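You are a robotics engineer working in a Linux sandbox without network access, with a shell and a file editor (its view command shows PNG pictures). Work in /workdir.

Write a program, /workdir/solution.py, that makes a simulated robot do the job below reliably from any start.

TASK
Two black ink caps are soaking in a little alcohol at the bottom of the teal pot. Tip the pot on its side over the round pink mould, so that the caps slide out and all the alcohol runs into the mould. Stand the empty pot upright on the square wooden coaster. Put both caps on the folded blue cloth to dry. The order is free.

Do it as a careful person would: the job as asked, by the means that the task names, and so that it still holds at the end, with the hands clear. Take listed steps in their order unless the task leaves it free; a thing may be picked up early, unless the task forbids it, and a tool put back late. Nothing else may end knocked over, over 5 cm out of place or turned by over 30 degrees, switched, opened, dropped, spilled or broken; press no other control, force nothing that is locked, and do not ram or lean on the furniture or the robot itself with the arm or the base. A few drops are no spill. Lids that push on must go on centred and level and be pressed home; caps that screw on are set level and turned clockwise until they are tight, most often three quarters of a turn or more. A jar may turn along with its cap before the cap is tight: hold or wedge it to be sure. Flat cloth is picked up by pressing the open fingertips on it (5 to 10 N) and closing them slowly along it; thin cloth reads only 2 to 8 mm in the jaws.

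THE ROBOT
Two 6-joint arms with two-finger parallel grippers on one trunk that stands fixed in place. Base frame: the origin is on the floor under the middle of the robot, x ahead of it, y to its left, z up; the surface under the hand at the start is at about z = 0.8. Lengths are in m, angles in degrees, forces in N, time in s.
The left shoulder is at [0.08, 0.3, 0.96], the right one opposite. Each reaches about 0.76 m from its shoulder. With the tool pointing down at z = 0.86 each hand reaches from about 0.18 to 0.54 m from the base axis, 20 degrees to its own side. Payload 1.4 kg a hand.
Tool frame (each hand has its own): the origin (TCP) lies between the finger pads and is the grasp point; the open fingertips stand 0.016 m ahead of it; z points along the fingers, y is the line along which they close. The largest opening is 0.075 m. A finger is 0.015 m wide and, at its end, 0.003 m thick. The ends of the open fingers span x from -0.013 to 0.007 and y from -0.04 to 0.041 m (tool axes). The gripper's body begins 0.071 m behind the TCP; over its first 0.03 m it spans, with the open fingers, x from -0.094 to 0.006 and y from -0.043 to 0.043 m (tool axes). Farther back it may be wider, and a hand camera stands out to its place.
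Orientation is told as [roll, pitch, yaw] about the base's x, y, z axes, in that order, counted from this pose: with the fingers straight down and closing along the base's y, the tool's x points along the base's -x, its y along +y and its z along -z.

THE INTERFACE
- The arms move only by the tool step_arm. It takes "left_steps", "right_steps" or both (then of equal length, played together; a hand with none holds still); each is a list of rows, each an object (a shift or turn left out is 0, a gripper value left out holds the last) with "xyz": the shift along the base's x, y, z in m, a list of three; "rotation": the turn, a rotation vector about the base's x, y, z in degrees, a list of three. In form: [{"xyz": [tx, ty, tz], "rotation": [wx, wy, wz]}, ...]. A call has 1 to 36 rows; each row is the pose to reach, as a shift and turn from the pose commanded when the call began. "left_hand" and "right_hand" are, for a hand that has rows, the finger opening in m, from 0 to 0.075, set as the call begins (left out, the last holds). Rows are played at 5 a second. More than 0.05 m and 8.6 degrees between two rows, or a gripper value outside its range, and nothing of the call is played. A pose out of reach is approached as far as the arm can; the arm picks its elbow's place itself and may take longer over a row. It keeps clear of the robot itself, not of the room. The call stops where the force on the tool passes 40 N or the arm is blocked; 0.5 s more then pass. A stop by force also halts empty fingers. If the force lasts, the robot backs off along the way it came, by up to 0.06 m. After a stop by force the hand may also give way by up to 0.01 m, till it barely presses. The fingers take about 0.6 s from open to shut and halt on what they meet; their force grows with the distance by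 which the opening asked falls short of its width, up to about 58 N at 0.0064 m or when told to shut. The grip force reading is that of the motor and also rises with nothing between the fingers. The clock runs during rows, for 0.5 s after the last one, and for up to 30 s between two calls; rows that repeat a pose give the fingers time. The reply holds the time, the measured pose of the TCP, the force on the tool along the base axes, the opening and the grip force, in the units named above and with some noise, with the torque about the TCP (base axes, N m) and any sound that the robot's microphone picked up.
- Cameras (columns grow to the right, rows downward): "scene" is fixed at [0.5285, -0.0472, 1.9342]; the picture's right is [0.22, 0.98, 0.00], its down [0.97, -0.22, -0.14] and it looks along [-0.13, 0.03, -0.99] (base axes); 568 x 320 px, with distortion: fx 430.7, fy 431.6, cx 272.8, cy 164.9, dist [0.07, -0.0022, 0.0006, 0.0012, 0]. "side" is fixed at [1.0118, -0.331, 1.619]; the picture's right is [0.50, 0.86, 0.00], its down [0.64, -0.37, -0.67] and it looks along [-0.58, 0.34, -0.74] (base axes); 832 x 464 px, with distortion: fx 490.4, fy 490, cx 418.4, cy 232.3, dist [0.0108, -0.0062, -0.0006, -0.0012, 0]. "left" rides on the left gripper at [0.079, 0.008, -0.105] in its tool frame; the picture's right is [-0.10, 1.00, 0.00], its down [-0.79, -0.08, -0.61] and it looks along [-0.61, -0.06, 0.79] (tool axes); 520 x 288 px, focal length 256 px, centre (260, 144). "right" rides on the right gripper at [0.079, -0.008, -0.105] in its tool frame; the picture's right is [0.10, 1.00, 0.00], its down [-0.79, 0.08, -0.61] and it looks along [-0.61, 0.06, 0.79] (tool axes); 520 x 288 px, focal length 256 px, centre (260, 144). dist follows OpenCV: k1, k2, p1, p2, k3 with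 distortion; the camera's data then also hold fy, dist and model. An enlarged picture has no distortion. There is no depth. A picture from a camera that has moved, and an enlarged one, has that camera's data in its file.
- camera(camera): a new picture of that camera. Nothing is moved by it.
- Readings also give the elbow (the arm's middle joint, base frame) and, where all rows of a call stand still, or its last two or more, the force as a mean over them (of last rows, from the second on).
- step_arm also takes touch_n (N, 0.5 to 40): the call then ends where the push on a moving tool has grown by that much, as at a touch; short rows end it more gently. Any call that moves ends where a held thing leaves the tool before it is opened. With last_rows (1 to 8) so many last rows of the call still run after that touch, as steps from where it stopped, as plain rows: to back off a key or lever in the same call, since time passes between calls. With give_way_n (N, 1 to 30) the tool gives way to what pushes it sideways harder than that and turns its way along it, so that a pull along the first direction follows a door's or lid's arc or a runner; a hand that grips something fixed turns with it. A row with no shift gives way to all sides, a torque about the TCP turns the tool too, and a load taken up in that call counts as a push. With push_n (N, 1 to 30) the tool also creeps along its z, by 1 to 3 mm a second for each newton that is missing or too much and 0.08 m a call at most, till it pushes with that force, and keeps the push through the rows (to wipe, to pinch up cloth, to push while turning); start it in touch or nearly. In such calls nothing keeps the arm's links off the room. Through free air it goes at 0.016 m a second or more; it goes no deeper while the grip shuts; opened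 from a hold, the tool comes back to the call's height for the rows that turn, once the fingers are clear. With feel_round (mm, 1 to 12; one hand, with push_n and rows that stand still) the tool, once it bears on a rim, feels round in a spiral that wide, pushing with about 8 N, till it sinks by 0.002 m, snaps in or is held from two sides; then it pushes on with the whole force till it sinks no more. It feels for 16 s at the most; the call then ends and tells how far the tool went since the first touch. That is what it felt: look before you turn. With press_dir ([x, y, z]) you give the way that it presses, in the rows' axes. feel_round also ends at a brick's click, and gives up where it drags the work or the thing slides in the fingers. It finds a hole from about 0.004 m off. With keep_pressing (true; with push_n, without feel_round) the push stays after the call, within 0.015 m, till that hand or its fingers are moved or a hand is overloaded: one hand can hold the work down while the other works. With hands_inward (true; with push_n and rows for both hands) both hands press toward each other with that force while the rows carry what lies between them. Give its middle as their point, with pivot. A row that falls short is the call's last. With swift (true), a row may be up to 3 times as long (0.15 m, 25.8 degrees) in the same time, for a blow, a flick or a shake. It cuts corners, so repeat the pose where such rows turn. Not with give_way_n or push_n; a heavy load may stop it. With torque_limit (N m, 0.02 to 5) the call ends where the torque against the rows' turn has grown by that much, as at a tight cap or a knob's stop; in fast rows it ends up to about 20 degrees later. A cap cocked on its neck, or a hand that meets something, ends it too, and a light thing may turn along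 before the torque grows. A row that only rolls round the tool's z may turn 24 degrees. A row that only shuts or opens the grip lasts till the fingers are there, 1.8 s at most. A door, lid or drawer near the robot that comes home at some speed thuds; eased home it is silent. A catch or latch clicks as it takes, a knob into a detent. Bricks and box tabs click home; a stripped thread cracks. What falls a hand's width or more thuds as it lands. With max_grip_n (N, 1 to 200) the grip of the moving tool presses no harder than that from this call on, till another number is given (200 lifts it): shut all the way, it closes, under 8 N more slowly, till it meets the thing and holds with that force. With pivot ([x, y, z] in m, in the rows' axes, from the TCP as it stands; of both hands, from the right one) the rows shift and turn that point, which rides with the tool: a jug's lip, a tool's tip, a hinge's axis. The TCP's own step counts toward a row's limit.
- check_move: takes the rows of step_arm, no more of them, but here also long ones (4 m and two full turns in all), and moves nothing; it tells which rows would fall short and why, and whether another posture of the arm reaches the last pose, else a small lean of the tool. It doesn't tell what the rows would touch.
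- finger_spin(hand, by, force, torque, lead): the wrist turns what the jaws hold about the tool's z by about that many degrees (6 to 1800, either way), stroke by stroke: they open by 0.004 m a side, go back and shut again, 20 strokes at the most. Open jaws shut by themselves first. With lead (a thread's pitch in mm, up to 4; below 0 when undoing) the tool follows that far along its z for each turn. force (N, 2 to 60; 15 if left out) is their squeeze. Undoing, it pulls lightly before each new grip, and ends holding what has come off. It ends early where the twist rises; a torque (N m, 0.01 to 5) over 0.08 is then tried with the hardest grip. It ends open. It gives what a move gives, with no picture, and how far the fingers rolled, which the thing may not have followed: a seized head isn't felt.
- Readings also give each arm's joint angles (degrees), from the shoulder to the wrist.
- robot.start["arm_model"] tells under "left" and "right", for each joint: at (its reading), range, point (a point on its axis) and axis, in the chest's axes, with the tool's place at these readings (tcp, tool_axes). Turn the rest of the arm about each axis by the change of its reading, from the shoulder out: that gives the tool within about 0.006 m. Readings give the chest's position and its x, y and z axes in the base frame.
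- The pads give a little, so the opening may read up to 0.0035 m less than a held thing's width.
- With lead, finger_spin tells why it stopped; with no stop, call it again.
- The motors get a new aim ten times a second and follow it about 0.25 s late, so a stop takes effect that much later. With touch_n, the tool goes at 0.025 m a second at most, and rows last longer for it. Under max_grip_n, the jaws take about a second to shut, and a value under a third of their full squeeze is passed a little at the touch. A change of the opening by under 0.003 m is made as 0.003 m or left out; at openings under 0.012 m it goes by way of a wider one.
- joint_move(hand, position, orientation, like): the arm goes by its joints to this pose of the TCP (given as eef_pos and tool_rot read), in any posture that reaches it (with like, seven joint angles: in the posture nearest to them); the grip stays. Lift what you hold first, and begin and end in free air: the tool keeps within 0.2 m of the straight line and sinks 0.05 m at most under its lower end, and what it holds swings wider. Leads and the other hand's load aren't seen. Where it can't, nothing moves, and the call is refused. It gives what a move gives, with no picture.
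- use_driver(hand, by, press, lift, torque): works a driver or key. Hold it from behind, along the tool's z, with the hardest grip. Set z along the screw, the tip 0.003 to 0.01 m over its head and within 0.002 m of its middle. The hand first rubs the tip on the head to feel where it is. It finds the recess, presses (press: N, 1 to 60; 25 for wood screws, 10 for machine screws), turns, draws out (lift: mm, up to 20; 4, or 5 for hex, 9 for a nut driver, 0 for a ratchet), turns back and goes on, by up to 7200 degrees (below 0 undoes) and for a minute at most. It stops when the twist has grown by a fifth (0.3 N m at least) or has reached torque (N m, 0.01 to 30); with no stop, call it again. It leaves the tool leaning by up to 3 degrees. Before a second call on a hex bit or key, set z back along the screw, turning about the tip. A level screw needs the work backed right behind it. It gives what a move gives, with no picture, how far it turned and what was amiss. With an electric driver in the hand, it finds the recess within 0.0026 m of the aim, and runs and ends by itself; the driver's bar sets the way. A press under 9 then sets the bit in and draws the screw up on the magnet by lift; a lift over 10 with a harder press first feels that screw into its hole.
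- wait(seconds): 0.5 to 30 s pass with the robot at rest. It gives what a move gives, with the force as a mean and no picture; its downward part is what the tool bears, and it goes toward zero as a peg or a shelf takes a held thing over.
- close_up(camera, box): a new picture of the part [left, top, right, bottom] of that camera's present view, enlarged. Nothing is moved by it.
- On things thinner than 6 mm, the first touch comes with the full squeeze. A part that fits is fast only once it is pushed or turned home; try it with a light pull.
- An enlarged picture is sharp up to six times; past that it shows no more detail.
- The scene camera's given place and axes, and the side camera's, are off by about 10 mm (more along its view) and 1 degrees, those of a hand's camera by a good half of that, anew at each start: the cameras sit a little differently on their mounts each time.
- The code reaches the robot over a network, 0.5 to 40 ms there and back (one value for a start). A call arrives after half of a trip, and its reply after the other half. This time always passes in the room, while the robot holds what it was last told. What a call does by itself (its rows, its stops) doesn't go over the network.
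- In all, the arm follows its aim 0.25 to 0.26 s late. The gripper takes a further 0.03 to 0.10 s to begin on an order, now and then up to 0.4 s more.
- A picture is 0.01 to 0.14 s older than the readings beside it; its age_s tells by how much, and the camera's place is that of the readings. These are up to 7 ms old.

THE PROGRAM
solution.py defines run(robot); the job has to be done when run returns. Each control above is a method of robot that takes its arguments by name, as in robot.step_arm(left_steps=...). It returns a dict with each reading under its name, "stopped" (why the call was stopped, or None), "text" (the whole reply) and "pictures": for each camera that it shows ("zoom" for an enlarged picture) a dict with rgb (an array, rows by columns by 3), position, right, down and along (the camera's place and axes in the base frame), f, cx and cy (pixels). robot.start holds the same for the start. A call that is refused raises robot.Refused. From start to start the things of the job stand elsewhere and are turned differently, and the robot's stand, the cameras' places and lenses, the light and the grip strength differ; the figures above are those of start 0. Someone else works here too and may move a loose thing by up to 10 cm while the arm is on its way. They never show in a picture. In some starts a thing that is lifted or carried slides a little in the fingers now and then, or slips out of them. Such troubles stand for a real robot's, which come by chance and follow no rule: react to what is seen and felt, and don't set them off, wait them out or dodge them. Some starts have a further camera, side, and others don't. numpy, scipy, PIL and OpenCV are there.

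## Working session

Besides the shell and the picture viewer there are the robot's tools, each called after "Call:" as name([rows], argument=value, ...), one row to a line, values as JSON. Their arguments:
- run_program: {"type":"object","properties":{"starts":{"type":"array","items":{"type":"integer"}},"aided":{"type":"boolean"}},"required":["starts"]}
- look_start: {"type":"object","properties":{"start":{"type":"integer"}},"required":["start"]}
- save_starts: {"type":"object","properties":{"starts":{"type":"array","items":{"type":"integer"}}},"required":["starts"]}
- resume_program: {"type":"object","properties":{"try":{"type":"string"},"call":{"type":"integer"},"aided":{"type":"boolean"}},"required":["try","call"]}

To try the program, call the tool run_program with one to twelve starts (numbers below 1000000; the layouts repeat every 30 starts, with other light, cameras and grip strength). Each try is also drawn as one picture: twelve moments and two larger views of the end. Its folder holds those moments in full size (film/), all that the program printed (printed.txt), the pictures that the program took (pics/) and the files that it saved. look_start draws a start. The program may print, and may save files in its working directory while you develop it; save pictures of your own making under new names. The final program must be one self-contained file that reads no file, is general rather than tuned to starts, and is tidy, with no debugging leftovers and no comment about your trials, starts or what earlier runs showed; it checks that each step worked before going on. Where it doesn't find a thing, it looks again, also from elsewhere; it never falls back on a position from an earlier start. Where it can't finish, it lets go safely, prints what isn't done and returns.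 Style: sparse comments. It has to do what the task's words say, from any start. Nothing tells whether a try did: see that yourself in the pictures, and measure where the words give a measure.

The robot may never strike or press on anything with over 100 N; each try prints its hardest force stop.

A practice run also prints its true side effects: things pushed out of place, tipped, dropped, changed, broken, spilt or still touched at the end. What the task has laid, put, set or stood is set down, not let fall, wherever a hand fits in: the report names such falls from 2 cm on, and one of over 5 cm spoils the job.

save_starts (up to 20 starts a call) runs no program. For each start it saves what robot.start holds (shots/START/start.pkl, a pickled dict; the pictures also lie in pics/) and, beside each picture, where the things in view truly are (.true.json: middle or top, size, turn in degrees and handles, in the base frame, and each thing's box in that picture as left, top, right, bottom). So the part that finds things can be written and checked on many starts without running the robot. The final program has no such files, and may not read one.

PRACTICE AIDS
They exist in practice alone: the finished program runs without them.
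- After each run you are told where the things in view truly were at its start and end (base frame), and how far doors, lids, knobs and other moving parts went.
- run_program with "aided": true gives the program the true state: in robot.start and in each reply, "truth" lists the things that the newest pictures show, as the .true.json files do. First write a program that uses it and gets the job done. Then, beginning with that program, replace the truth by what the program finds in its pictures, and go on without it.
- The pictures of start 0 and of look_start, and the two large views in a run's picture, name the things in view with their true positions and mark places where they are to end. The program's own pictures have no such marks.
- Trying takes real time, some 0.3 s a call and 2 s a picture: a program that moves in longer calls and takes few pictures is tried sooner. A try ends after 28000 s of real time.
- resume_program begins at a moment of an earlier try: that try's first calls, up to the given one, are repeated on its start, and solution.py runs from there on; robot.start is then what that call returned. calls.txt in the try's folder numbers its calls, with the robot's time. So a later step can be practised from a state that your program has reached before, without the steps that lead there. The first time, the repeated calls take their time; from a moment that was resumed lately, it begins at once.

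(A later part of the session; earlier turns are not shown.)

```bash
cd /workdir && cat src/c_world.py && cat src/e_pot.py
```

```text
# ---------------------------------------------------------------- estimation

ARM_SPREAD = [1.0, 0.6, 0.6, 1.8, 1.8, 3.0, 4, 4, 4, 0.6, 0.6, 0.6]
FIXED_SPREAD = [11, 11, 16, 1.2, 1.2, 1.2]
UNKNOWN = 300.0
SURPRISE = 22
# Outline blur in pixels, error of the middle in mm, error of the tilt in degrees.
SIGHT_ERRORS = {"mould": (0.35, 0.5, 0.5), "pot": (0.6, 0.8, 1.5), "coaster": (0.6, 1.0, 1.5), "cloth": (4, 6, 8)}


def read_pose(reading, hand):
    r = Rotation.from_euler("xyz", reading[hand + "_tool_rot"], degrees=True).as_matrix()
    return Pose(np.array(reading[hand + "_eef_pos"], float), r @ DOWN)


class World:
    """Kalman estimate, in mm and degrees, of joint offsets, camera mounts and the things' places."""

    def __init__(self, robot):
        self.robot, self.reading = robot, robot.start
        self.fixed = [name for name in ("scene", "side") if name in robot.start["pictures"]]
        spreads = {**{hand: ARM_SPREAD for hand in SIDES}, **{name: FIXED_SPREAD for name in self.fixed},
                   **{name: [UNKNOWN] * 2 for name in BODIES}}
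        ends = np.cumsum([len(s) for s in spreads.values()])
        self.slot = {name: np.arange(end - len(s), end) for (name, s), end in zip(spreads.items(), ends)}
        self.state = np.zeros(ends[-1])
        self.cov = np.diag(np.square(np.concatenate(list(spreads.values()))))
        self.known, self.lifted = set(), set()
        self.noted = {name: {} for name in BODIES}
        self.axes, self.brightest = {}, {}

    def call(self, control, **arguments):
        reply = getattr(self.robot, control)(**arguments)
        self.reading = {**self.reading, **reply}
        return reply

    def place(self, name):
        return self.state[self.slot[name]] / 1000

    def put(self, name, xy):
        self.state[self.slot[name]] = 1000 * np.asarray(xy)[:2]
        self.cov[self.slot[name], self.slot[name]] += 15 ** 2
        self.noted[name] = {}

    def level(self, name):
        on_coaster = {"pot", "coaster"} <= self.known and gap(self.place(name), self.place("coaster")) < 0.05
        return COASTER_H if name == "pot" and on_coaster else 0.0

    def inset(self, name, points):
        """How far points lie inside a thing's outline, seen from above."""
        offset = points[..., :2] - self.place(name)
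        reach = abs(offset @ self.axes[name]).max(-1) if name in SQUARE else np.linalg.norm(offset, axis=-1)
        return BODIES[name].radius - reach

    def floor(self, points):
        """Height over the table at which a cap comes to rest."""
        tops = {"mould": MOULD_FLOOR, "cloth": CLOTH_H, "coaster": COASTER_H}
        return np.max([top * (self.inset(name, points) > 0) for name, top in tops.items()], 0)

    def ground(self, points, caps_in_mould=False):
        """Height over the table of what stands under the points."""
        height = np.zeros(points.shape[:-1])
        for name in self.known - self.lifted:
            top = MOULD_FLOOR + CAP_H if name == "mould" and caps_in_mould else BODIES[name].height + self.level(name)
            height = np.maximum(height, top * np.clip(2 + self.inset(name, points) / 0.01, 0, 1))
        return height

    def headroom(self, pose, points, caps_in_mould=False):
        points = apply(pose, points)
        return (points[..., 2] - TABLE - self.ground(points, caps_in_mould)).min(-1)

    def corrected(self, hand, pose, sign=1, state=None):
        """A read pose turned into the true one, or back with sign -1."""
        offsets = (self.state if state is None else state)[self.slot[hand]][:6]
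        joints = joints_for(pose, SIDES[hand])
        change = compose(forward(joints + sign * offsets, SIDES[hand]), inverse(forward(joints, SIDES[hand])))
        return compose(change, pose)

    def shoot(self, name):
        """A new picture, and its camera's pose as a function of the state."""
        picture = self.call("camera", camera=name)["pictures"][name]
        told = Pose(np.array(picture["position"], float),
                    np.array([picture[axis] for axis in ("right", "down", "along")], float).T)
        read = read_pose(self.reading, name) if name in SIDES else None

        def camera(state):
            error = state[self.slot[name]][-6:]
            pose = compose(told, Pose(error[:3] / 1000, turn(error[3:])))
            if read is None:
                return pose
            return compose(self.corrected(name, read, state=state), compose(inverse(read), pose))

        view = View(picture, camera(self.state))
        if read is not None and self.reading[name + "_gripper_width"] > OPEN - 0.002:
            brightest = self.brightest[name] = np.maximum(self.brightest.get(name, 0), view.rgb.max(-1))
            hand = (brightest < 0.55 * np.percentile(brightest, 60)).astype(np.uint8)
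            view.black[cv2.dilate(hand, np.ones((5, 5))) > 0] = 0
        return view, camera

    def _innovation(self, residual, noise):
        value = residual(self.state)
        jacobian = np.stack([(residual(self.state + 0.01 * e) - value) * 100 for e in np.eye(len(self.state))], 1)
        return value, jacobian, noise

    def _surprise(self, value, jacobian, noise):
        return value @ np.linalg.solve(jacobian @ self.cov @ jacobian.T + noise, value)

    def _absorb(self, value, jacobian, noise):
        gain = np.linalg.solve(jacobian @ self.cov @ jacobian.T + noise, jacobian @ self.cov).T
        keep = np.eye(len(self.state)) - gain @ jacobian
        self.state = self.state - gain @ value
        self.cov = keep @ self.cov @ keep.T + gain @ noise @ gain.T

    def _sighting(self, name, fit, view, camera, fixed):
        body = BODIES[name]
        relative = compose(inverse(view.camera), fit.pose)
        sight = middle_of(name, fit.pose) - view.camera.p
        height = TABLE + self.level(name) + body.height / 2
        blur, shift, tilt = SIGHT_ERRORS[name]
        if fixed:
            blur, shift, tilt = 2 * blur, shift + 2, tilt + 4
        depth = 1000 * sight * (0.003 + blur / (body.radius * view.scale(fit.pose.p)))
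        noise = np.linalg.inv(fit.information + 1e-4 * np.eye(6))[:5, :5]
        noise += np.diag(np.square([shift + 2 * np.linalg.norm(sight)] * 3 + [tilt] * 2))
        noise[:3, :3] += np.outer(depth, depth)

        def residual(state):
            pose = compose(camera(state), relative)
            offset = 1000 * middle_of(name, pose) - [*state[self.slot[name]], 1000 * height]
            return np.r_[offset, np.degrees(np.cross(UP, pose.r[:, 2]))[:2]]

        return residual, noise

    def _learn(self, name, fit, sighting, moved):
        """Take in a sighting; one that fits only elsewhere on the table means that the thing was moved."""
        innovation, before = self._innovation(*sighting), self.cov.copy()
        moved = moved or name not in self.known or self._surprise(*innovation) > SURPRISE
        if moved:
            self.cov[self.slot[name], self.slot[name]] += UNKNOWN ** 2
            if fit.cover < 0.5 or self._surprise(*innovation) > SURPRISE:
                self.cov = before
                return False
            self.noted[name] = {}
        self._absorb(*innovation)
        self.known.add(name)
        self.axes[name] = fit.pose.r[:2, :2]
        return True

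    def look(self, camera_name, names=BODIES):
        """Take a picture and learn from it; gives the view and the fits of the things seen."""
        view, camera = self.shoot(camera_name)
        slot, fixed = self.slot[camera_name], camera_name in self.fixed
        if not fixed:
            self.cov[slot[:6], slot[:6]] += 0.04 ** 2
        unsure = 1.0 if fixed else min(1.0, np.sqrt(self.cov[slot, slot][-6:].sum()) / 8)
        fits = {name: find_body(view, name, self.place(name) if name in self.known else None, self.level(name), unsure)
                for name in names if name not in self.lifted}
        sightings = {name: self._sighting(name, fit, view, camera, fixed) for name, fit in fits.items() if fit}
        seen = {}
        for name in sorted(sightings, key=lambda n: self._surprise(*self._innovation(*sightings[n]))):
            fit = fits[name]
            pixel, earlier = view.project(middle_of(name, fit.pose)), self.noted[name].get(camera_name)
            still = earlier is not None and gap(pixel, earlier) < 0.01 * view.scale(fit.pose.p)
            if still or self._learn(name, fit, sightings[name], moved=earlier is not None):
                seen[name] = fit
                if fixed:
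                    self.noted[name].setdefault(camera_name, pixel)
        view.camera = camera(self.state)
        return view, seen

    def sight_fingertips(self, hand):
        """Tie a hand's camera to its open fingertips."""
        view, camera = self.shoot(hand)
        read, pixels = read_pose(self.reading, hand), find_fingertips(self.brightest[hand])
        if pixels is None:
            return

        def residual(state):
            view.camera = camera(state)
            return (view.project(apply(self.corrected(hand, read, state=state), FINGERTIPS)) - pixels).ravel()

        innovation = self._innovation(residual, np.eye(4) + 1.5 * np.tile(np.eye(2), (2, 2)))
        if self._surprise(*innovation) < SURPRISE:
            self._absorb(*innovation)


# ---------------------------------------------------------------- the pot

GRIP_LEAN, GRIP_HEIGHT, POT_FORCE = 63, 0.058, 35
CARRY = 0.012
TILTS = np.array([0, 15, 30, 42, 54, 64, 72, 79, 86, 93, 102, 110, 115, 119, 123, 127.0])
DRY_TILT, LIP_BEFORE_MIDDLE = 55, 0.018
FRESH_HOLD = Pose(UP * GRIP_HEIGHT, about("y", -GRIP_LEAN) @ DOWN)
POT_POINTS = np.vstack([prism(POT_R, 0, POT_H, 12), prism(POT_R, 0.025, 0.05, 8)])


class PotHand:
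    """Takes, tips and stands the pot with one arm."""

    def __init__(self, world, arm, watch):
        self.world, self.arm, self.watch = world, arm, watch
        self.hold, self.tilted = FRESH_HOLD, []

    @property
    def pot(self):
        return compose(self.arm.pose, inverse(self.hold))

    @property
    def points(self):
        return np.vstack([POT_POINTS, apply(self.hold, hand_outline(2 * POT_R))])

    def tool(self, pot):
        return compose(pot, self.hold)

    def upright(self, xy, level):
        """The pot's pose at a place, turned to suit the arm and what lies about."""
        start = shoulder(self.arm.side)
        offsets = np.arange(-60, 61, 4.0)
        r = about("z", np.degrees(np.arctan2(xy[1] - start[1], xy[0] - start[0])) + offsets)
        pots = Pose(np.tile(on_table(xy, level), (len(r), 1)), r)
        tools = self.tool(pots)
        behind = HAND[HAND[:, 2] < -0.08]
        cost = np.square(offsets / 40)
        for back in (0, 0.04, 0.07):
            poses = shifted(tools, -back * r[..., 0])
            cost += self.arm.strain(poses) + penalty(self.world.headroom(poses, behind), 0.01, 0.003)
        return pick(pots, cost.argmin())

    def take(self):
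        world, arm = self.world, self.arm
        start = self.upright(world.place("pot"), world.level("pot"))
        ahead = start.r[:, 0]

        def before(back, rise):
            pot = Pose(on_table(world.place("pot"), world.level("pot")), start.r)
            return shifted(self.tool(pot), rise * UP - back * ahead)

        arm.travel(before(0.085, 0.04))
        for back, rise in ((0.085, 0.025), (0.065, 0.008), (0.04, 0.002)):
            arm.creep(before(back, rise), step=0.02, within=0.003)
            if "pot" not in world.look(arm.hand, ["pot"])[1] or gap(world.place("pot"), start.p) > 0.02:
                raise Setback("the pot is not where it was")
        arm.settle(before(0.04, 0.002), 0.0015)
        arm.creep(before(0, 0), step=0.014)
        if not arm.grip(POT_FORCE, 0.06, 0.072):
            raise Setback("the fingers missed the pot")
        world.lifted.add("pot")
        self.hold = compose(inverse(Pose(on_table(world.place("pot"), world.level("pot")), start.r)), arm.pose)
        self.check_hold()

    def check_hold(self):
        """See how the pot sits in the fingers now."""
        view, _ = self.world.shoot(self.arm.hand)
        pot = self.pot
        fit = fit_held_pot(view, pot, self.arm.pose)
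        if fit.cover > 0.25:
            self.hold = compose(inverse(fit.pose), self.arm.pose)
        return fit.cover > 0.25

    def carry(self, goal, caps_in_mould):
        """Bring the pot over a place, as low as what lies on the way allows."""
        start = self.pot
        start = Pose(start.p, turn(np.degrees(np.cross(start.r[:, 2], UP))) @ start.r)
        way = [between(start, goal, share) for share in np.linspace(0, 1, 12)]
        height = max(pot.p[2] - self.world.headroom(pot, self.points, caps_in_mould) for pot in way) + CARRY + 0.004
        way = [self.tool(Pose(np.r_[pot.p[:2], height], pot.r)) for pot in way]
        self.arm.settle(way[0], 0.005, 5)
        for pose in way[4::4] + way[-1:]:
            self.arm.follow([pose], step=0.015, angle=4)
        self.arm.settle(way[-1], 0.004)

    def tipped(self, tilt, heading, spin, caps_in_mould=False):
        """Pot poses with the lip over the mould, as low as pot and hand allow, and the lip's heights."""
        toward = about("z", heading)
        r = toward @ about("y", tilt)
        lip = on_table(self.world.place("mould")) - LIP_BEFORE_MIDDLE * toward[..., 0]
        pot = Pose(lip - r @ [POT_R, 0, POT_H], r @ about("z", spin))
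        height = CARRY - self.world.headroom(pot, self.points, caps_in_mould)
        return shifted(pot, height[..., None] * UP), height

    def plan(self):
        """Heading and spin for each tilt: the smoothest way within reach that keeps the lip low, and its cost."""
        angles = np.arange(-180, 180, 5.0)
        heading, spin = np.meshgrid(angles, angles, indexing="ij")
        moves = list(zip(*grid(range(-2, 3), range(-2, 3))))
        total, choices, last = 0, [], None
        for tilt in TILTS:
            pot, height = self.tipped(tilt, heading, spin)
            tool = self.tool(pot)
            joints = self.arm.joints(tool)
            if last is not None:
                options = [np.roll(total, m, (0, 1)) + np.square((joints - np.roll(last, m, (0, 1))) / 20).sum(-1)
                           + 0.03 * np.dot(m, m) for m in moves]
                choices.append(np.argmin(options, 0))
                total = np.min(options, 0)
            total = total + self.arm.strain(tool) + (tilt > 75) * np.square(height / 0.02)
            last = joints
        i = np.array(np.unravel_index(total.argmin(), total.shape))
        way = [angles[i]]
        for choice in choices[::-1]:
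            i = (i - moves[choice[tuple(i)]]) % len(angles)
            way.append(angles[i])
        way = np.unwrap(way[::-1], period=360, axis=0)
        way[1:-1] = (way[:-2] + 2 * way[1:-1] + way[2:]) / 4
        return np.column_stack([TILTS, way]), total.min()

    def pour(self, caps_in_mould):
        """Tip the pot out and right it again; False if the mould was moved before anything could run."""
        world, arm = self.world, self.arm
        planned = world.place("mould")
        steps = self.plan()[0]
        self.carry(self.tipped(*steps[0])[0], caps_in_mould)
        for k, step in enumerate(steps):
            dry = step[0] < DRY_TILT
            arm.follow([self.tool(self.tipped(*step, caps_in_mould)[0])], step=0.008, angle=4 if dry else 1.5)
            self.tilted = steps[:k + 1]
            if dry and k % 2 == 0:
                self.watch("mould")
                if gap(world.place("mould"), planned) > 0.015:
                    self.right(planned)
                    return False
            if k % 2 == 0:
                self.check_hold()
            arm.settle(self.tool(self.tipped(*step, caps_in_mould)[0]), 0.004, 2)
        world.call("wait", seconds=2)
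        arm.creep(self.tool(shifted(self.tipped(*steps[-1], True)[0], 0.01 * UP)), within=0.005)
        world.call("wait", seconds=1)
        self.right(planned)
        return True

    def right(self, around):
        """Go back through the tilts, clear of caps that stand in the mould."""
        offset = np.r_[around - self.world.place("mould"), 0.008]
        poses = [self.tool(shifted(self.tipped(*step, True)[0], offset)) for step in self.tilted[::-1]]
        for i in range(0, len(poses), 3):
            self.arm.follow(poses[i:i + 3], step=0.015, angle=5)
        self.tilted = []

    def stand(self, xy, level):
        """Set the pot down at the place that it hangs over, and draw the hand back."""
        arm = self.arm
        self.check_hold()
        pot = self.upright(xy, level)
        arm.creep(self.tool(shifted(pot, 0.005 * UP)), step=0.008)
        for _ in range(5):
            height = self.pot.p[2]
            arm.follow([self.tool(shifted(pot, -0.004 * UP))], step=0.003)
            if self.pot.p[2] > height - 0.001 and height < pot.p[2] + 0.007:
                return self.let_go()
        raise Setback("the pot does not come to stand")

    def let_go(self):
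        arm = self.arm
        if "pot" in self.world.lifted:
            self.world.put("pot", self.pot.p)
        arm.fingers(OPEN)
        self.world.lifted.discard("pot")
        self.hold, self.tilted = FRESH_HOLD, []
        back = -unit(arm.pose.r[:, 2] * [1, 1, 0])
        arm.creep(shifted(arm.pose, 0.06 * back + 0.025 * UP), step=0.022, within=0.01)
```

```bash
cd /workdir && cat src/b_vision.py src/b_vision2.py; cat dev_tail.py; cat summ.py; cat lg.sh; ls runs | tail -30
```

```text
# ---------------------------------------------------------------- vision

Fit = namedtuple("Fit", "pose information cover")


class View:
    """A picture with its camera pose and colours taken relative to the table top."""

    def __init__(self, picture, camera):
        self.rgb, self.camera = picture["rgb"], camera
        self.lens = np.array([[picture["f"], 0, picture["cx"] - 0.5],
                              [0, picture.get("fy", picture["f"]), picture["cy"] - 0.5],
                              [0, 0, 1]])
        if "dist" in picture:
            self.rgb = cv2.undistort(self.rgb, self.lens, np.array(picture["dist"], float))
        self.size = np.array(self.rgb.shape[1::-1])
        soft = np.log(cv2.GaussianBlur(self.rgb.astype(np.float32), (0, 0), 1.0) + 4)
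        tone = np.dstack([soft[..., 0] - soft[..., 1], soft[..., 2] - soft[..., 1], soft[..., 1]])
        table = self._table_tone(tone)
        white = np.exp(table[2] + [table[0], 0, table[1]]) - 4
        red, blue, light = np.moveaxis(tone - table, -1, 0)
        self.light = light
        r, g, b = np.moveaxis(cv2.GaussianBlur(self.rgb.astype(np.float32), (0, 0), 0.7) / white, -1, 0)
        self.black = np.clip((0.5 - np.max([r, g, b], 0) - 1.5 * (r - g).clip(0) - 0.5 * (b - g).clip(0)) / 0.1, -1, 1)
        self.colour = {
            "teal": np.min([-red - 0.07, 0.04 - 0.5 * red - blue, blue + 0.12], 0),
            "pink": np.min([red - 0.11, blue - 0.03, 0.08 + 0.6 * red - blue], 0),
            "wood": np.min([red - 0.06, -blue - 0.15, light + 1.3], 0),
            "blue": np.min([-red - 0.18, blue - 0.25], 0),
            "bare": np.min([0.07 - abs(red), 0.1 - abs(blue), light + 0.4], 0),
        }

    def _table_tone(self, tone):
        rows, columns = np.mgrid[0:self.size[1]:4, 0:self.size[0]:4]
        spot = self.on_level(np.stack([columns, rows], -1), TABLE)
        t = tone[::4, ::4]
        grey = (abs(t[..., 0] - 0.05) < 0.17) & (abs(t[..., 1] + 0.04) < 0.14) & (t[..., 2] > 3.9)
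        table = grey & (abs(spot[..., 0] - 0.5) < 0.2) & (abs(spot[..., 1]) < 0.55)
        t = t[table if table.sum() > 200 else grey]
        return np.median(t, 0) if len(t) else np.array([0.05, -0.04, 4.9])

    def project(self, points):
        q = (points - self.camera.p) @ self.camera.r @ self.lens.T
        return q[..., :2] / np.maximum(q[..., 2:], 1e-3)

    def rays(self, pixels):
        q = np.concatenate([pixels, np.ones(pixels.shape[:-1] + (1,))], -1)
        return unit(q @ np.linalg.inv(self.lens).T @ self.camera.r.T)

    def on_level(self, pixels, z):
        d = self.rays(pixels)
        return self.camera.p + d * ((z - self.camera.p[2]) / np.minimum(d[..., 2:], -1e-3))

    def scale(self, point):
        """Pixels per metre at a point."""
        return self.lens[0, 0] / np.linalg.norm(point - self.camera.p)

    def framed(self, pixels, border=0):
        return ((pixels >= border) & (pixels <= self.size - 1 - border)).all(-1)

    def sample(self, image, pixels, outside=0.0):
        return map_coordinates(image.astype(np.float32), [pixels[..., 1], pixels[..., 0]],
                               order=1, cval=outside)

    def blobs(self, colour):
        mask = cv2.morphologyEx((self.colour[colour] > 0).astype(np.uint8), cv2.MORPH_OPEN, np.ones((3, 3)))
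        _, _, stats, middles = cv2.connectedComponentsWithStats(mask)
        return [(middles[i], stats[i, 4]) for i in 1 + np.argsort(-stats[1:, 4])[:8]]


def silhouette(view, body, pose, count=140):
    """Body points spread along its outline, with their pixels and outward normals."""
    pixels = view.project(apply(pose, body.points))
    hull = cv2.convexHull(pixels.astype(np.float32), returnPoints=False)[:, 0]
    a, b = hull, np.roll(hull, -1)
    step = pixels[b] - pixels[a]
    length = np.maximum(np.linalg.norm(step, axis=1), 1e-9)
    ends = np.cumsum(length)
    along = (np.arange(count) + 0.5) * ends[-1] / count
    i = np.searchsorted(ends, along)
    share = ((along - ends[i]) / length[i] + 1)[:, None]
    points = body.points[a[i]] * (1 - share) + body.points[b[i]] * share
    return points, view.project(apply(pose, points)), unit(step[i, ::-1] * [1, -1])


def best_overlap(view, body, pose, shifts):
    """The shift at which the body's outline best covers its colour, and the share covered."""
    middle = UP * body.height / 2
    rim = silhouette(view, body, pose, 28)[0] - middle
    inner = apply(pose, middle + np.vstack([0.88 * rim, 0.55 * rim[::2], 0.2 * rim[::7]]))
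    outer = apply(pose, middle + 1.2 * rim)
    inner, outer = (view.project(p + shifts[:, None]) for p in (inner, outer))
    mask = view.colour[body.colour] > 0
    cover = view.sample(mask, inner).mean(1)
    score = cover - 0.7 * view.sample(mask, outer).mean(1) - view.sample(view.colour["bare"] > 0, inner).mean(1)
    best = np.flatnonzero(score > score.max() - 0.01)
    best = best[np.linalg.norm(shifts[best] - shifts[best].mean(0), axis=1).argmin()]
    return shifted(pose, shifts[best]), cover[best], score[best]


def find_edges(view, colour, pixels, normals, reach):
    """Distance along each normal to the body's edge, and whether there is one."""
    steps = np.arange(-reach - 8, reach + 4.1, 0.5)
    across = normals[:, None, None, ::-1] * [1, -1] * np.array([-1.0, 0, 1])[:, None]
    at = pixels[:, None, None] + steps[:, None, None] * normals[:, None, None] + across
    rgb = np.stack([view.sample(view.rgb[..., k], at).mean(-1) for k in range(3)], -1)
    tint = view.sample(view.colour[colour], at).mean(-1)
    k = np.arange(16, len(steps) - 8)
    inside = np.max([tint[:, k - j] for j in range(4, 17 if colour == "teal" else 7)], 0)
    slope = np.linalg.norm(rgb[:, k + 2] - rgb[:, k - 2], axis=-1)
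    weight = slope * np.clip(inside - tint[:, k + 4], 0, 0.15) * (inside > 0) * (tint[:, k + 6] < 0)
    j = np.clip((weight * np.exp(-(steps[k] / reach) ** 2)).argmax(1), 1, len(k) - 2)
    n = np.arange(len(j))
    before, peak, after = slope[n, j - 1], slope[n, j], slope[n, j + 1]
    offset = steps[k[j]] + 0.5 * np.clip((before - after) / np.minimum(2 * (before - 2 * peak + after), -1e-9), -1, 1)
    edge = pixels + offset[:, None] * normals
    hidden = view.sample(view.light, edge + 3 * normals) < -1.1
    return offset, (weight[n, j] > 0) & (peak > 4) & view.framed(edge, 4) & ~hidden


def fit_outline(view, body, pose, spread, frame=np.eye(3)):
    """Fit the outline to the picture's edges; spread is the prior in mm and degrees along frame."""
    middle = UP * body.height / 2
    axes = np.kron(np.eye(2), frame)
    prior = axes @ np.diag(1.0 / np.square(spread)) @ axes.T
    total = np.zeros(6)
    pixel = view.scale(pose.p) * 0.001
    for reach in np.maximum(np.array([7, 5, 3.5, 2.5, 2, 2]) * min(pixel, 1.3), 2).round():
        points, pixels, normals = silhouette(view, body, pose)
        offset, found = find_edges(view, body.colour, pixels, normals, reach)
        world, arms = apply(pose, points), (points - middle) @ pose.r.T
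        nudges = [1e-3 * e for e in np.eye(3)] + [np.cross(np.radians(e), arms) for e in np.eye(3)]
        jacobian = np.stack([((view.project(world + 0.1 * d) - pixels) * normals).sum(1) * 10 for d in nudges], 1)
        x = np.zeros(6)
        for width in np.linspace(reach, reach / 4, 6):
            weight = found / (1 + ((offset - jacobian @ x) / width) ** 2) ** 2
            information = 1.5 * (jacobian.T * weight) @ jacobian
            x = np.linalg.solve(information + prior, 1.5 * (jacobian.T * weight) @ offset - prior @ total)
        total += x
        r = turn(x[3:]) @ pose.r
        pose = Pose(pose.p + x[:3] / 1000 + (pose.r - r) @ middle, r)
    return Fit(pose, information, float(np.mean(found & (abs(offset - jacobian @ x) < 0.9))))


def middle_of(name, pose):
    return pose.p + pose.r[:, 2] * BODIES[name].height / 2


def find_body(view, name, expected=None, level=0.0, unsure=1.0):
    """The best fit of an upright body near where it is expected, else in the work area; or None."""
    def possible(point):
        if expected is not None:
            return gap(point, expected) < 0.15
        return bool(np.all((point[:2] > WORK_AREA[0]) & (point[:2] < WORK_AREA[1])))

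    body = BODIES[name]
    starts = [] if expected is None else [expected]
    for middle, area in view.blobs(body.colour):
        spot = view.on_level(middle, TABLE + level + body.height / 2)
        full = np.pi * (body.radius * view.scale(spot)) ** 2
        if possible(spot) and 0.08 < area / full < 3.5 and all(gap(spot, s) > 0.03 for s in starts):
            starts.append(spot)
    x, y = grid(*[np.linspace(-0.06, 0.06, 31)] * 2)
    shifts = np.stack([x, y, 0 * x], 1)
    fits = []
    for start in starts[:4]:
        yaws = range(0, 90, 15) if name in SQUARE else [0]
        tries = [best_overlap(view, body, Pose(on_table(start, level), about("z", a)), shifts) for a in yaws]
        pose, cover, score = max(tries, key=lambda t: t[2])
        if cover > 0.15 and score > 0.1:
            tilt = 0.5 + 3 * unsure
            fit = fit_outline(view, body, pose, [30, 30, 2 + 12 * unsure, tilt, tilt, 30])
            if fit.cover > 0.3 and possible(fit.pose.p):
                fits.append((fit.cover + score, fit))
    return max(fits, key=lambda f: f[0])[1] if fits else None


def find_fingertips(brightness):
    """Pixels of the open fingertips in a hand camera's brightest-of-all picture, or None."""
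    tips = []
    for left, right in ((60, 245), (275, 460)):
        part = cv2.resize(brightness[70:200, left:right].astype(np.float32), None, fx=4, fy=4,
                          interpolation=cv2.INTER_CUBIC)
        dark, light = np.percentile(part, 8), np.median(part[:160])
        count, labels, stats, _ = cv2.connectedComponentsWithStats((part < (dark + light) / 2).astype(np.uint8))
        if count < 2:
            return None
        rows, columns = np.nonzero(labels == 1 + stats[1:, 4].argmax())
        column = columns[rows < rows.min() + 8].mean()
        tips.append([(column + 0.5) / 4 - 0.5 + left, rows.min() / 4 - 0.5 + 70])
    return np.array(tips)


def fit_held_pot(view, pot, tool):
    """The pot between the fingers may have slid along their faces and turned about their closing line."""
    body, frame = BODIES["pot"], tool.r
    x, z = grid(*[np.linspace(-0.012, 0.012, 7)] * 2)
    shifts = np.outer(x, frame[:, 0]) + np.outer(z, frame[:, 2])
    fits = [fit_outline(view, body, pot, [6, 1.5, 6, 1.5, 6, 1.5], frame)]
    if fits[0].cover < 0.45:
        for angle in (-24, -12, 0, 12, 24):
            r = turn(angle * frame[:, 1])
            start = best_overlap(view, body, Pose(tool.p + r @ (pot.p - tool.p), r @ pot.r), shifts)[0]
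            fits.append(fit_outline(view, body, start, [6, 1.5, 6, 1.5, 8, 1.5], frame))
    return max(fits, key=lambda fit: fit.cover)


# A cap is (x, y, z, yaw, tilt): the place of its middle and the way its nozzle points.
CAP_PARTS = [prism(CAP_R, 0, CAP_SKIRT, 14) - UP * CAP_H / 2,
             np.vstack([prism(NOZZLE_R, CAP_SKIRT, CAP_SKIRT, 5), prism(CAP_TIP_R, CAP_H, CAP_H, 8)]) - UP * CAP_H / 2]
CAP_RESTS = ([(0.0096, yaw, 105.0) for yaw in range(0, 360, 20)] + [(CAP_H / 2, 0, 0.0)]
             + [(0.02, yaw, 28.0) for yaw in range(0, 360, 60)])


def cap_pose(cap):
    return Pose(cap[..., :3], about("z", cap[..., 3]) @ about("y", cap[..., 4]))


class CapFinder:
    """Explains the black patches around a place by up to two caps, in all the views at once."""

    def __init__(self, views, middle, radius):
        self.views, self.middle, self.radius = views, middle, radius
        self.boxes, gains = [], []
        for view in views:
            pixels = view.project(middle + prism(radius + 0.02, -0.01, 0.04, 12))
            low = np.clip(pixels.min(0), 0, view.size - 2).astype(int)
            high = np.clip(pixels.max(0), low + 2, view.size).astype(int)
            self.boxes.append((low, high))
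            gains.append(view.black[low[1]:high[1], low[0]:high[0]].ravel())
        self.gain = np.concatenate(gains).astype(np.float32)

    def mask(self, cap, grow=1.0):
        pose, masks = cap_pose(cap), []
        for view, (low, high) in zip(self.views, self.boxes):
            mask = np.zeros((high - low)[::-1], np.uint8)
            for part in CAP_PARTS:
                pixels = (view.project(apply(pose, grow * part)) - low) * 16
                cv2.fillConvexPoly(mask, cv2.convexHull(pixels.astype(np.int32)), 255, cv2.LINE_AA, 4)
            masks.append(mask.ravel())
        return (np.concatenate(masks) / np.float32(255)) ** 3

    def guesses(self, floor, wanted, count=300):
        x, y = grid(*[np.arange(-self.radius, self.radius + 0.001, 0.003)] * 2)
        spots = (self.middle + np.stack([x, y, 0 * x], 1))[np.hypot(x, y) < self.radius]
        spots[:, 2] = TABLE + floor(spots)
        black = np.max([view.sample(view.black, view.project(spots + UP * CAP_R)) for view in self.views], 0)
        spots = spots[wanted(spots) & (black > 0)]
        if not len(spots):
            return []
        inner = np.vstack([part[::2] * 0.85 for part in CAP_PARTS] + [np.outer(np.linspace(-0.014, 0.014, 8), UP)])
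        caps = np.vstack([np.column_stack([spots + UP * z, np.tile([yaw, tilt], (len(spots), 1))])
                          for z, yaw, tilt in CAP_RESTS])
        points = apply(cap_pose(caps), inner)
        score = np.mean([view.sample(view.black, view.project(points)).mean(1) for view in self.views], 0)
        best = np.argsort(-score)[:4 * count]
        best = best[score[best] > -0.1]
        crowd = np.tril(np.linalg.norm(caps[best, None, :2] - caps[best, :2], axis=-1) < 0.007).sum(1)
        return caps[best[np.argsort(crowd, kind="stable")[:count]]]

    def refine(self, cap, others, free):
        """Pattern search; free lets the cap lean on something."""
        gain = self.gain * (1 - np.max([self.mask(other) for other in others] or [0], 0))
        rest, area = cap.copy(), self.mask(cap).sum()
        steps = np.diag([0.002, 0.002, 0.002, 8, 8])[[0, 1, 3, 2, 4] if free else [0, 1, 3]]

        def value(c):
            return self.mask(c) @ gain - 0.02 * area * (abs(c[2] - rest[2]) / 0.004 + abs(c[4] - rest[4]) / 12)

        best = value(cap)
        for scale in (1, 1, 1, 0.5, 0.5, 0.5, 0.25, 0.25):
            for step in np.vstack([steps, -steps]) * scale:
                while (trial := value(cap + step)) > best:
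                    best, cap = trial, cap + step
        return cap

    def quality(self, cap, others):
        """Near 1 where the outline is black within and clear all round."""
        mask, free = self.mask(cap), 1 - np.max([self.mask(other, 1.2) for other in others] or [0], 0)
        ring = np.maximum(self.mask(cap, 1.6) - self.mask(cap, 1.2), 0) * free
        return mask @ self.gain / max(mask.sum(), 1) - ring @ self.gain.clip(0) / max(ring.sum(), 1)

    def find(self, floor, wanted):
        guesses = self.guesses(floor, wanted)
        if not len(guesses):
            return []
        masks = np.array([self.mask(cap) for cap in guesses])
        alone = masks @ self.gain
        together = alone[:, None] + alone - (masks * np.maximum(self.gain, 0)) @ masks.T
        together[np.linalg.norm(guesses[:, None, :3] - guesses[:, :3], axis=-1) < 0.012] = -np.inf
        pair = np.unravel_index(together.argmax(), together.shape)
        two = together[pair] > alone.max() + 0.15 * masks[alone.argmax()].sum()
        caps = list(guesses[list(pair) if two else [alone.argmax()]])
        for free in (False, len(self.views) > 1):
            for i, cap in enumerate(caps):
                caps[i] = self.refine(cap, caps[:i] + caps[i + 1:], free)
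        return [cap for i, cap in enumerate(caps) if self.quality(cap, caps[:i] + caps[i + 1:]) > 0.5]


import pickle as _pk, traceback as _tb, time as _time
np.set_printoptions(precision=1, suppress=True, linewidth=220)
_LOG = open('log.txt', 'w', buffering=1)
_N = {'mould': 'coaster mould', 'pot': 'tool pot', 'coaster': 'wooden coaster', 'cloth': 'folded cleaning cloth'}
_REC, _T = [], {}
def _p(*a): print(len(_REC), *a, file=_LOG)
class _R:
    def __init__(s, r): s.r = r; s.start = r.start; s.Refused = r.Refused
    def __getattr__(s, n):
        def f(**k):
            o = getattr(s.r, n)(**k); _REC.append((n, k, o))
            if n == 'camera':
                _T['caps'] = [t for t in o.get('truth') or [] if t['name'] == 'ink bottle cap' and t['centre'][2] < 0.865]
            for t in o.get('truth') or []: _T[t['name']] = t
            for l in o.get('text', '').split('\n'):
                if 'sound' in l or 'hear' in l: _p('   SOUND', l[:150])
            if o.get('stopped'): _p('   STOPPED', o['stopped'])
            return o
        return f
def _wrap(cls, name, after=None, before=None):
    if not hasattr(cls, name): return
    f = getattr(cls, name)
    def g(s, *a, **k):
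        if before: before(s, *a, **k)
        r = f(s, *a, **k)
        if after: after(s, r, *a, **k)
        return r
    setattr(cls, name, g)
def _look(w, r, cam, *a, **k):
    _p('look', cam, ' '.join(f"{n}:{f.cover:.2f}{(w.place(n) - _T[_N[n]]['centre'][:2]) * 1000 if _N[n] in _T else w.place(n) * 1000}" for n, f in r[1].items()))
    _REC[-1][2]['_cam'] = tuple(r[0].camera); _REC[-1][2]['_args'] = (tuple(a[0]) if a else tuple(BODIES), set(w.lifted))
_wrap(World, 'look', _look)
def _learn(w, n, fit, sg, moved):
    i = w._innovation(*sg); u = w._surprise(*i)
    if n in w.known and (moved or u > SURPRISE): _p('   surprise', n, round(u), moved, round(fit.cover, 2), i[0])
_wrap(World, '_learn', before=_learn)
_wrap(World, 'sight_fingertips', lambda w, r, h: _p('tips', h, w.state[w.slot[h]], np.sqrt(np.diag(w.cov))[w.slot[h]]))
def _follow(a, r, poses, *x, **k):
    o = a.world.reading
    _p('   mv', a.hand[0], len(poses), a.pose.p * 1000, 'err', (a.pose.p - poses[-1].p) * 1000, round(apart(a.pose, poses[-1])[1], 1), 'q', a.joints(a.pose).round().astype(int), 'w', round(a.width * 1000, 1), 'F', o[a.hand + '_wrist_force'])
_wrap(Arm, 'follow', _follow)
def _hold(h, r):
    p = h.pot; t = _T.get('tool pot'); c = p.p + p.r[:, 2] * POT_H / 2
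    _p('hold', r, 'p', h.hold.p * 1000, 'r', turn_vector(h.hold.r @ (about('y', -GRIP_LEAN) @ DOWN).T), 'tilt', round(np.degrees(np.arccos(p.r[2, 2])), 1), t and (t['tilt'], (c - t['centre']) * 1000, t['foot_top_z']))
_wrap(PotHand, 'check_hold', _hold)
_wrap(PotHand, 'plan', lambda h, r: _p('plan', r[0][::3].tolist(), round(r[1], 1)))
for _n in ('take', 'pour', 'carry', 'stand', 'let_go', 'right'):
    _wrap(PotHand, _n, before=lambda h, *a, _n=_n, **k: _p('==', _n, h.world.reading['time_s']))
def _capstr(c):
    t = min(_T.get('caps') or [None], key=lambda t: gap(t['centre'], c) if t else 0)
    return f"{np.r_[c[:3] * 1000, c[3:]].round().astype(int).tolist()}" + (f" true {t['tilt']} d {(c[:3] - t['centre']) * 1000}" if t else '')
_wrap(CapHand, 'find', lambda h, r, *a, **k: _p('caps', a[0], [_capstr(c) for c in r], 'of', [t['centre'] for t in _T.get('caps', [])]))
_wrap(CapHand, 'hover_over', lambda h, r, *a: _p('hover', _capstr(r[0])))
_wrap(CapHand, 'best_pick', lambda h, r, *a: _p('pick cost', round(r.cost, 1), 'room', round(r.room * 1000, 1), 'w', r.width, h.arm.joints(r.pose).round(), 'zrow', r.pose.r[2].round(2).tolist()))
_wrap(CapFinder, 'quality', lambda h, r, c, *a: _p('  quality', round(float(r), 2), _capstr(c)))
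_wrap(Arm, 'grip', lambda a, r, *x: _p('grip', r, round(a.width * 1000, 1), a.world.reading[a.hand + '_gripper_force']))
for _n in ('take', 'rake', 'lay'):
    _wrap(CapHand, _n, before=lambda h, *a, _n=_n, **k: _p('== cap', _n, h.world.reading['time_s']))
_wrap(Job, 'recover', before=lambda j: _p('== recover'))
_print = print
def print(*a, **k):
    _print(*a, **k)
    if not k: _print(len(_REC), 'PRINT', *a, file=_LOG)
_run = run
def run(robot):
    t0 = _time.process_time()
    try:
        _run(_R(robot))
    except Exception:
        _p(_tb.format_exc()); print(_tb.format_exc()[-300:])
    _p('cpu', _time.process_time() - t0)
    _pk.dump((robot.start, _REC), open('rec.pkl', 'wb'))
import sys,glob,re,numpy as np
for d in sorted(glob.glob(f'runs/{sys.argv[1]}_*'),key=lambda s:int(s.split('start')[1])):
    L=[re.sub(r'\[ +','[',re.sub(' +',' ',l.rstrip())) for l in open(d+'/log.txt')]
    num=lambda s:[float(x) for x in re.findall(r'-?\d+\.?\d*',s)]
    m=None; rel=[]; tl=[]; fails=0
    for l in L:
        k=re.search(r'mould:[\d.]+\[(.*?)\]',l)
        if k: m=np.array(num(k[1]))
        k=re.search(r'hold (\w+) .* tilt ([\d.]+) \((\d+), array\(\[(.*?)\]',l)
        if k:
            fails+=k[1]=='False'; tl.append(float(k[2])-float(k[3]))
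            if float(k[2])>50: rel.append(np.array(num(k[4]))-[*m,0])
    rel=np.array(rel) if rel else np.zeros((1,3))
    print('#',d[5:],'pour err',abs(rel).max(0).round().tolist(),'tilt',round(max(tl or [0],key=abs)),'holdfail',fails,L[-1][:14])
    pat=sys.argv[2] if len(sys.argv)>2 else 'PRINT S|PRINT N|STOP|SOUND|Error|rake|grip False|surprise.*True'
    for l in L:
        if re.search(pat,l): print('  ',l[:170])
#!/bin/bash
# lg.sh RUN from to [pattern to drop]
awk -v a=$2 -v b=$3 '$1>=a && $1<=b' runs/$1/log.txt | sed 's/  */ /g; s/\[ /[/g' | grep -Ev "${4:-^$}" | cut -c1-${5:-150}
003_start0
004_start0
005_start0
005_start1
005_start2
005_start3
006_start1
006_start2
006_start3
006_start4
007_start1
008_start0
008_start1
009_start0
009_start1
010_start0
010_start1
010_start2
010_start3
011_start10
011_start11
011_start4
011_start5
011_start6
011_start7
011_start8
011_start9
```

```bash
cd /workdir && python3 summ.py 011; ls runs/011_start10 runs/011_start10/film; grep -n "== cap\|PRINT\|grip\|caps \|hover\|STOP\|SOUND" runs/011_start10/log.txt | sed 's/  */ /g' | cut -c1-260
```

```text
# 011_start4 pour err [4.0, 4.0, 5.0] tilt 4 holdfail 0 288 cpu 63.503
   153 STOPPED stopped in row 6 (left hand): the held thing left the tool; the commanded pose is now the measured one
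   153 PRINT Setback: something slipped out of the left hand.
   185 STOPPED stopped in row 3 (left hand): the held thing left the tool; the commanded pose is now the measured one
   185 PRINT Setback: something slipped out of the left hand.
   271 surprise cloth 0 True 0.35 [-26.5 -12.4 -39.4 -5.1 -0.8]
# 011_start5 pour err [3.0, 3.0, 1.0] tilt -3 holdfail 0 239 cpu 43.888
# 011_start6 pour err [4.0, 4.0, 3.0] tilt 3 holdfail 0 232 cpu 50.266
# 011_start7 pour err [2.0, 2.0, 3.0] tilt -2 holdfail 0 237 cpu 41.357
# 011_start8 pour err [2.0, 5.0, 2.0] tilt -3 holdfail 0 286 cpu 64.952
# 011_start9 pour err [5.0, 4.0, 3.0] tilt 3 holdfail 0 218 cpu 49.960
# 011_start10 pour err [4.0, 3.0, 3.0] tilt -2 holdfail 0 444 cpu 124.50
   21 surprise cloth 1 True 0.54 [30.8 20.6 -15.8 -1.3 -7.1]
   162 surprise cloth 0 True 0.69 [29.6 32.2 -29.3 -0.6 2.9]
   163 STOPPED stopped in row 4 (left hand): the held thing left the tool; the commanded pose is now the measured one
   163 PRINT Setback: the left arm was stopped: stopped in row 4 (left hand): the held thing left the tool; the commanded pose is now the measured one.
   247 STOPPED stopped in row 4 (left hand): the arm was blocked (hand on something outside); the commanded pose is now the measured one
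   247 PRINT Setback: the left arm was stopped: stopped in row 4 (left hand): the arm was blocked (hand on something outside); the commanded pose is now the measured one.
   287 STOPPED stopped in row 4 (left hand): the arm was blocked (hand on something outside); the commanded pose is now the measured one
   287 PRINT Setback: the left arm was stopped: stopped in row 4 (left hand): the arm was blocked (hand on something outside); the commanded pose is now the measured one.
   331 STOPPED stopped in row 3 (left hand): the arm was blocked (hand on something outside); the commanded pose is now the measured one
   331 PRINT Setback: the left arm was stopped: stopped in row 3 (left hand): the arm was blocked (hand on something outside); the commanded pose is now the measured one.
   374 grip False 0.8 0.1
   374 PRINT Setback: the fingers missed the cap.
# 011_start11 pour err [5.0, 5.0, 8.0] tilt 2 holdfail 0 250 cpu 49.535
   152 grip False 21.4 9.1
   152 PRINT Setback: the fingers missed the cap.
   154 STOPPED stopped in row 4 (left hand): the held thing left the tool; the commanded pose is now the measured one
   154 PRINT Setback: the left arm was stopped: stopped in row 4 (left hand): the held thing left the tool; the commanded pose is now the measured one.
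runs/011_start10:
calls.txt
film
film.png
log.txt
pics
printed.txt
rec.pkl
solution.py

runs/011_start10/film:
00_0s.png
01_24s.png
02_60s.png
03_107s.png
04_163s.png
05_247s.png
06_367s.png
07_445s.png
08_542s.png
09_646s.png
10_798s.png
11_880s.png
57:52 grip True 66.4 33.1
148:135 caps mould ['[392, 69, 812, 322, 105] true 105 d [ 0.9 9.8 -1.4]', '[419, 45, 813, 54, 111] true 105 d [ 1.4 11.3 0.1]'] of [[0.418, 0.034, 0.813], [0.391, 0.059, 0.813]]
149:135 == cap take 210.0
156:138 hover [421, 45, 813, 56, 111] true 105 d [ 2.9 10.8 0.1]
172:152 grip True 24.0 5.7
173:152 == cap lay 241.7
185:163 STOPPED stopped in row 4 (left hand): the held thing left the tool; the commanded pose is now the measured one
186:163 PRINT Setback: the left arm was stopped: stopped in row 4 (left hand): the held thing left the tool; the commanded pose is now the measured one.
201:176 caps mould ['[391, 69, 812, 322, 105] true 105 d [ 0.4 10.1 -0.9]'] of [[0.437, 0.279, 0.829], [0.391, 0.059, 0.813]]
202:176 == cap take 284.1
207:178 hover [391, 68, 812, 322, 105] true 105 d [-0.1 9.1 -0.9]
223:192 grip True 10.8 11.7
224:192 == cap lay 311.0
253:219 caps cloth ['[432, 302, 825, -6, 105] true 105 d [-5.9 9.7 -4.4]'] of [[0.508, 0.34, 0.809], [0.438, 0.292, 0.829]]
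258:223 caps mould [] of [[0.508, 0.34, 0.809], [0.438, 0.292, 0.829]]
264:227 caps cloth ['[434, 302, 823, -6, 105] true 105 d [-4.5 10.5 -6.4]'] of [[0.508, 0.34, 0.809], [0.438, 0.292, 0.829]]
270:231 caps [0.4 0.3] ['[499, 353, 809, 130, 105] true 105 d [-8.9 12.6 -0.4]'] of [[0.508, 0.34, 0.809], [0.438, 0.292, 0.829]]
276:235 caps [0.5 0.4] ['[501, 352, 809, 126, 105] true 105 d [-6.9 12.1 -0.4]'] of [[0.508, 0.34, 0.809], [0.438, 0.292, 0.829]]
277:235 == cap take 405.9
282:237 hover [501, 353, 809, 126, 105] true 105 d [-6.9 12.6 -0.4]
293:247 STOPPED stopped in row 4 (left hand): the arm was blocked (hand on something outside); the commanded pose is now the measured one
294:247 PRINT Setback: the left arm was stopped: stopped in row 4 (left hand): the arm was blocked (hand on something outside); the commanded pose is now the measured one.
308:260 caps mould [] of [[0.508, 0.34, 0.809], [0.438, 0.292, 0.829]]
314:264 caps cloth ['[433, 303, 822, -6, 105] true 105 d [-4.6 11. -6.9]'] of [[0.508, 0.34, 0.809], [0.438, 0.292, 0.829]]
320:268 caps [0.5 0.4] ['[500, 353, 807, 128, 105] true 105 d [-7.8 12.5 -2.4]'] of [[0.508, 0.34, 0.809], [0.438, 0.292, 0.829]]
326:272 caps [0.5 0.4] ['[501, 352, 806, 126, 105] true 105 d [-6.8 12. -2.9]'] of [[0.508, 0.34, 0.809], [0.438, 0.292, 0.829]]
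327:272 == cap take 499.3
333:275 hover [502, 352, 806, 126, 105] true 105 d [-6.3 11.5 -2.9]
346:287 STOPPED stopped in row 4 (left hand): the arm was blocked (hand on something outside); the commanded pose is now the measured one
347:287 PRINT Setback: the left arm was stopped: stopped in row 4 (left hand): the arm was blocked (hand on something outside); the commanded pose is now the measured one.
361:300 caps mould [] of [[0.508, 0.34, 0.809], [0.438, 0.292, 0.829]]
367:304 caps cloth ['[433, 303, 823, -6, 105] true 105 d [-4.8 10.9 -6.4]'] of [[0.508, 0.34, 0.809], [0.438, 0.292, 0.829]]
373:308 caps [0.5 0.4] ['[500, 353, 807, 126, 105] true 105 d [-7.8 12.7 -2.4]'] of [[0.508, 0.34, 0.809], [0.438, 0.292, 0.829]]
379:312 caps [0.5 0.4] ['[501, 352, 807, 126, 105] true 105 d [-6.8 12.2 -2.4]'] of [[0.508, 0.34, 0.809], [0.438, 0.292, 0.829]]
380:312 == cap take 596.6
386:315 hover [501, 352, 807, 126, 105] true 105 d [-7.3 12.2 -2.4]
403:331 STOPPED stopped in row 3 (left hand): the arm was blocked (hand on something outside); the commanded pose is now the measured one
404:331 PRINT Setback: the left arm was stopped: stopped in row 3 (left hand): the arm was blocked (hand on something outside); the commanded pose is now the measured one.
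418:344 caps mould [] of [[0.508, 0.34, 0.809], [0.438, 0.292, 0.829]]
424:348 caps cloth ['[433, 303, 822, -6, 105] true 105 d [-4.9 10.8 -6.9]'] of [[0.508, 0.34, 0.809], [0.438, 0.292, 0.829]]
430:352 caps [0.5 0.4] ['[500, 352, 807, 126, 105] true 105 d [-8. 12.4 -2.4]'] of [[0.508, 0.34, 0.809], [0.438, 0.292, 0.829]]
436:356 caps [0.5 0.4] ['[501, 352, 806, 126, 105] true 105 d [-7.5 12.4 -2.9]'] of [[0.508, 0.34, 0.809], [0.438, 0.292, 0.829]]
437:356 == cap take 696.1
443:359 hover [501, 352, 806, 126, 105] true 105 d [-7.5 12.4 -2.9]
460:374 grip False 0.8 0.1
461:374 PRINT Setback: the fingers missed the cap.
476:388 caps mould [] of [[0.508, 0.43, 0.809], [0.438, 0.292, 0.829]]
482:392 caps cloth ['[434, 304, 821, -6, 105] true 105 d [-4.1 11.7 -8.4]'] of [[0.508, 0.43, 0.809], [0.438, 0.292, 0.829]]
488:396 caps [0.5 0.3] ['[495, 444, 809, 276, 107] true 105 d [-12.6 13.9 -0.4]'] of [[0.508, 0.43, 0.809], [0.438, 0.292, 0.829]]
494:400 caps [0.5 0.4] ['[498, 445, 804, 270, 105] true 105 d [-10.1 15.4 -4.9]'] of [[0.508, 0.43, 0.809], [0.438, 0.292, 0.829]]
495:400 == cap take 803.4
500:402 hover [499, 443, 804, 270, 105] true 105 d [-9.1 13.4 -4.9]
516:416 grip True 21.2 11.4
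517:416 == cap lay 828.4
544:440 caps cloth ['[432, 302, 826, -8, 105] true 105 d [-5.7 10.4 -3.4]', '[375, 311, 827, 254, 109] true 105 d [-6.7 8.9 -2.4]'] of [[0.382, 0.302, 0.829], [0.438, 0.292, 0.829]]
549:444 PRINT Done.
```

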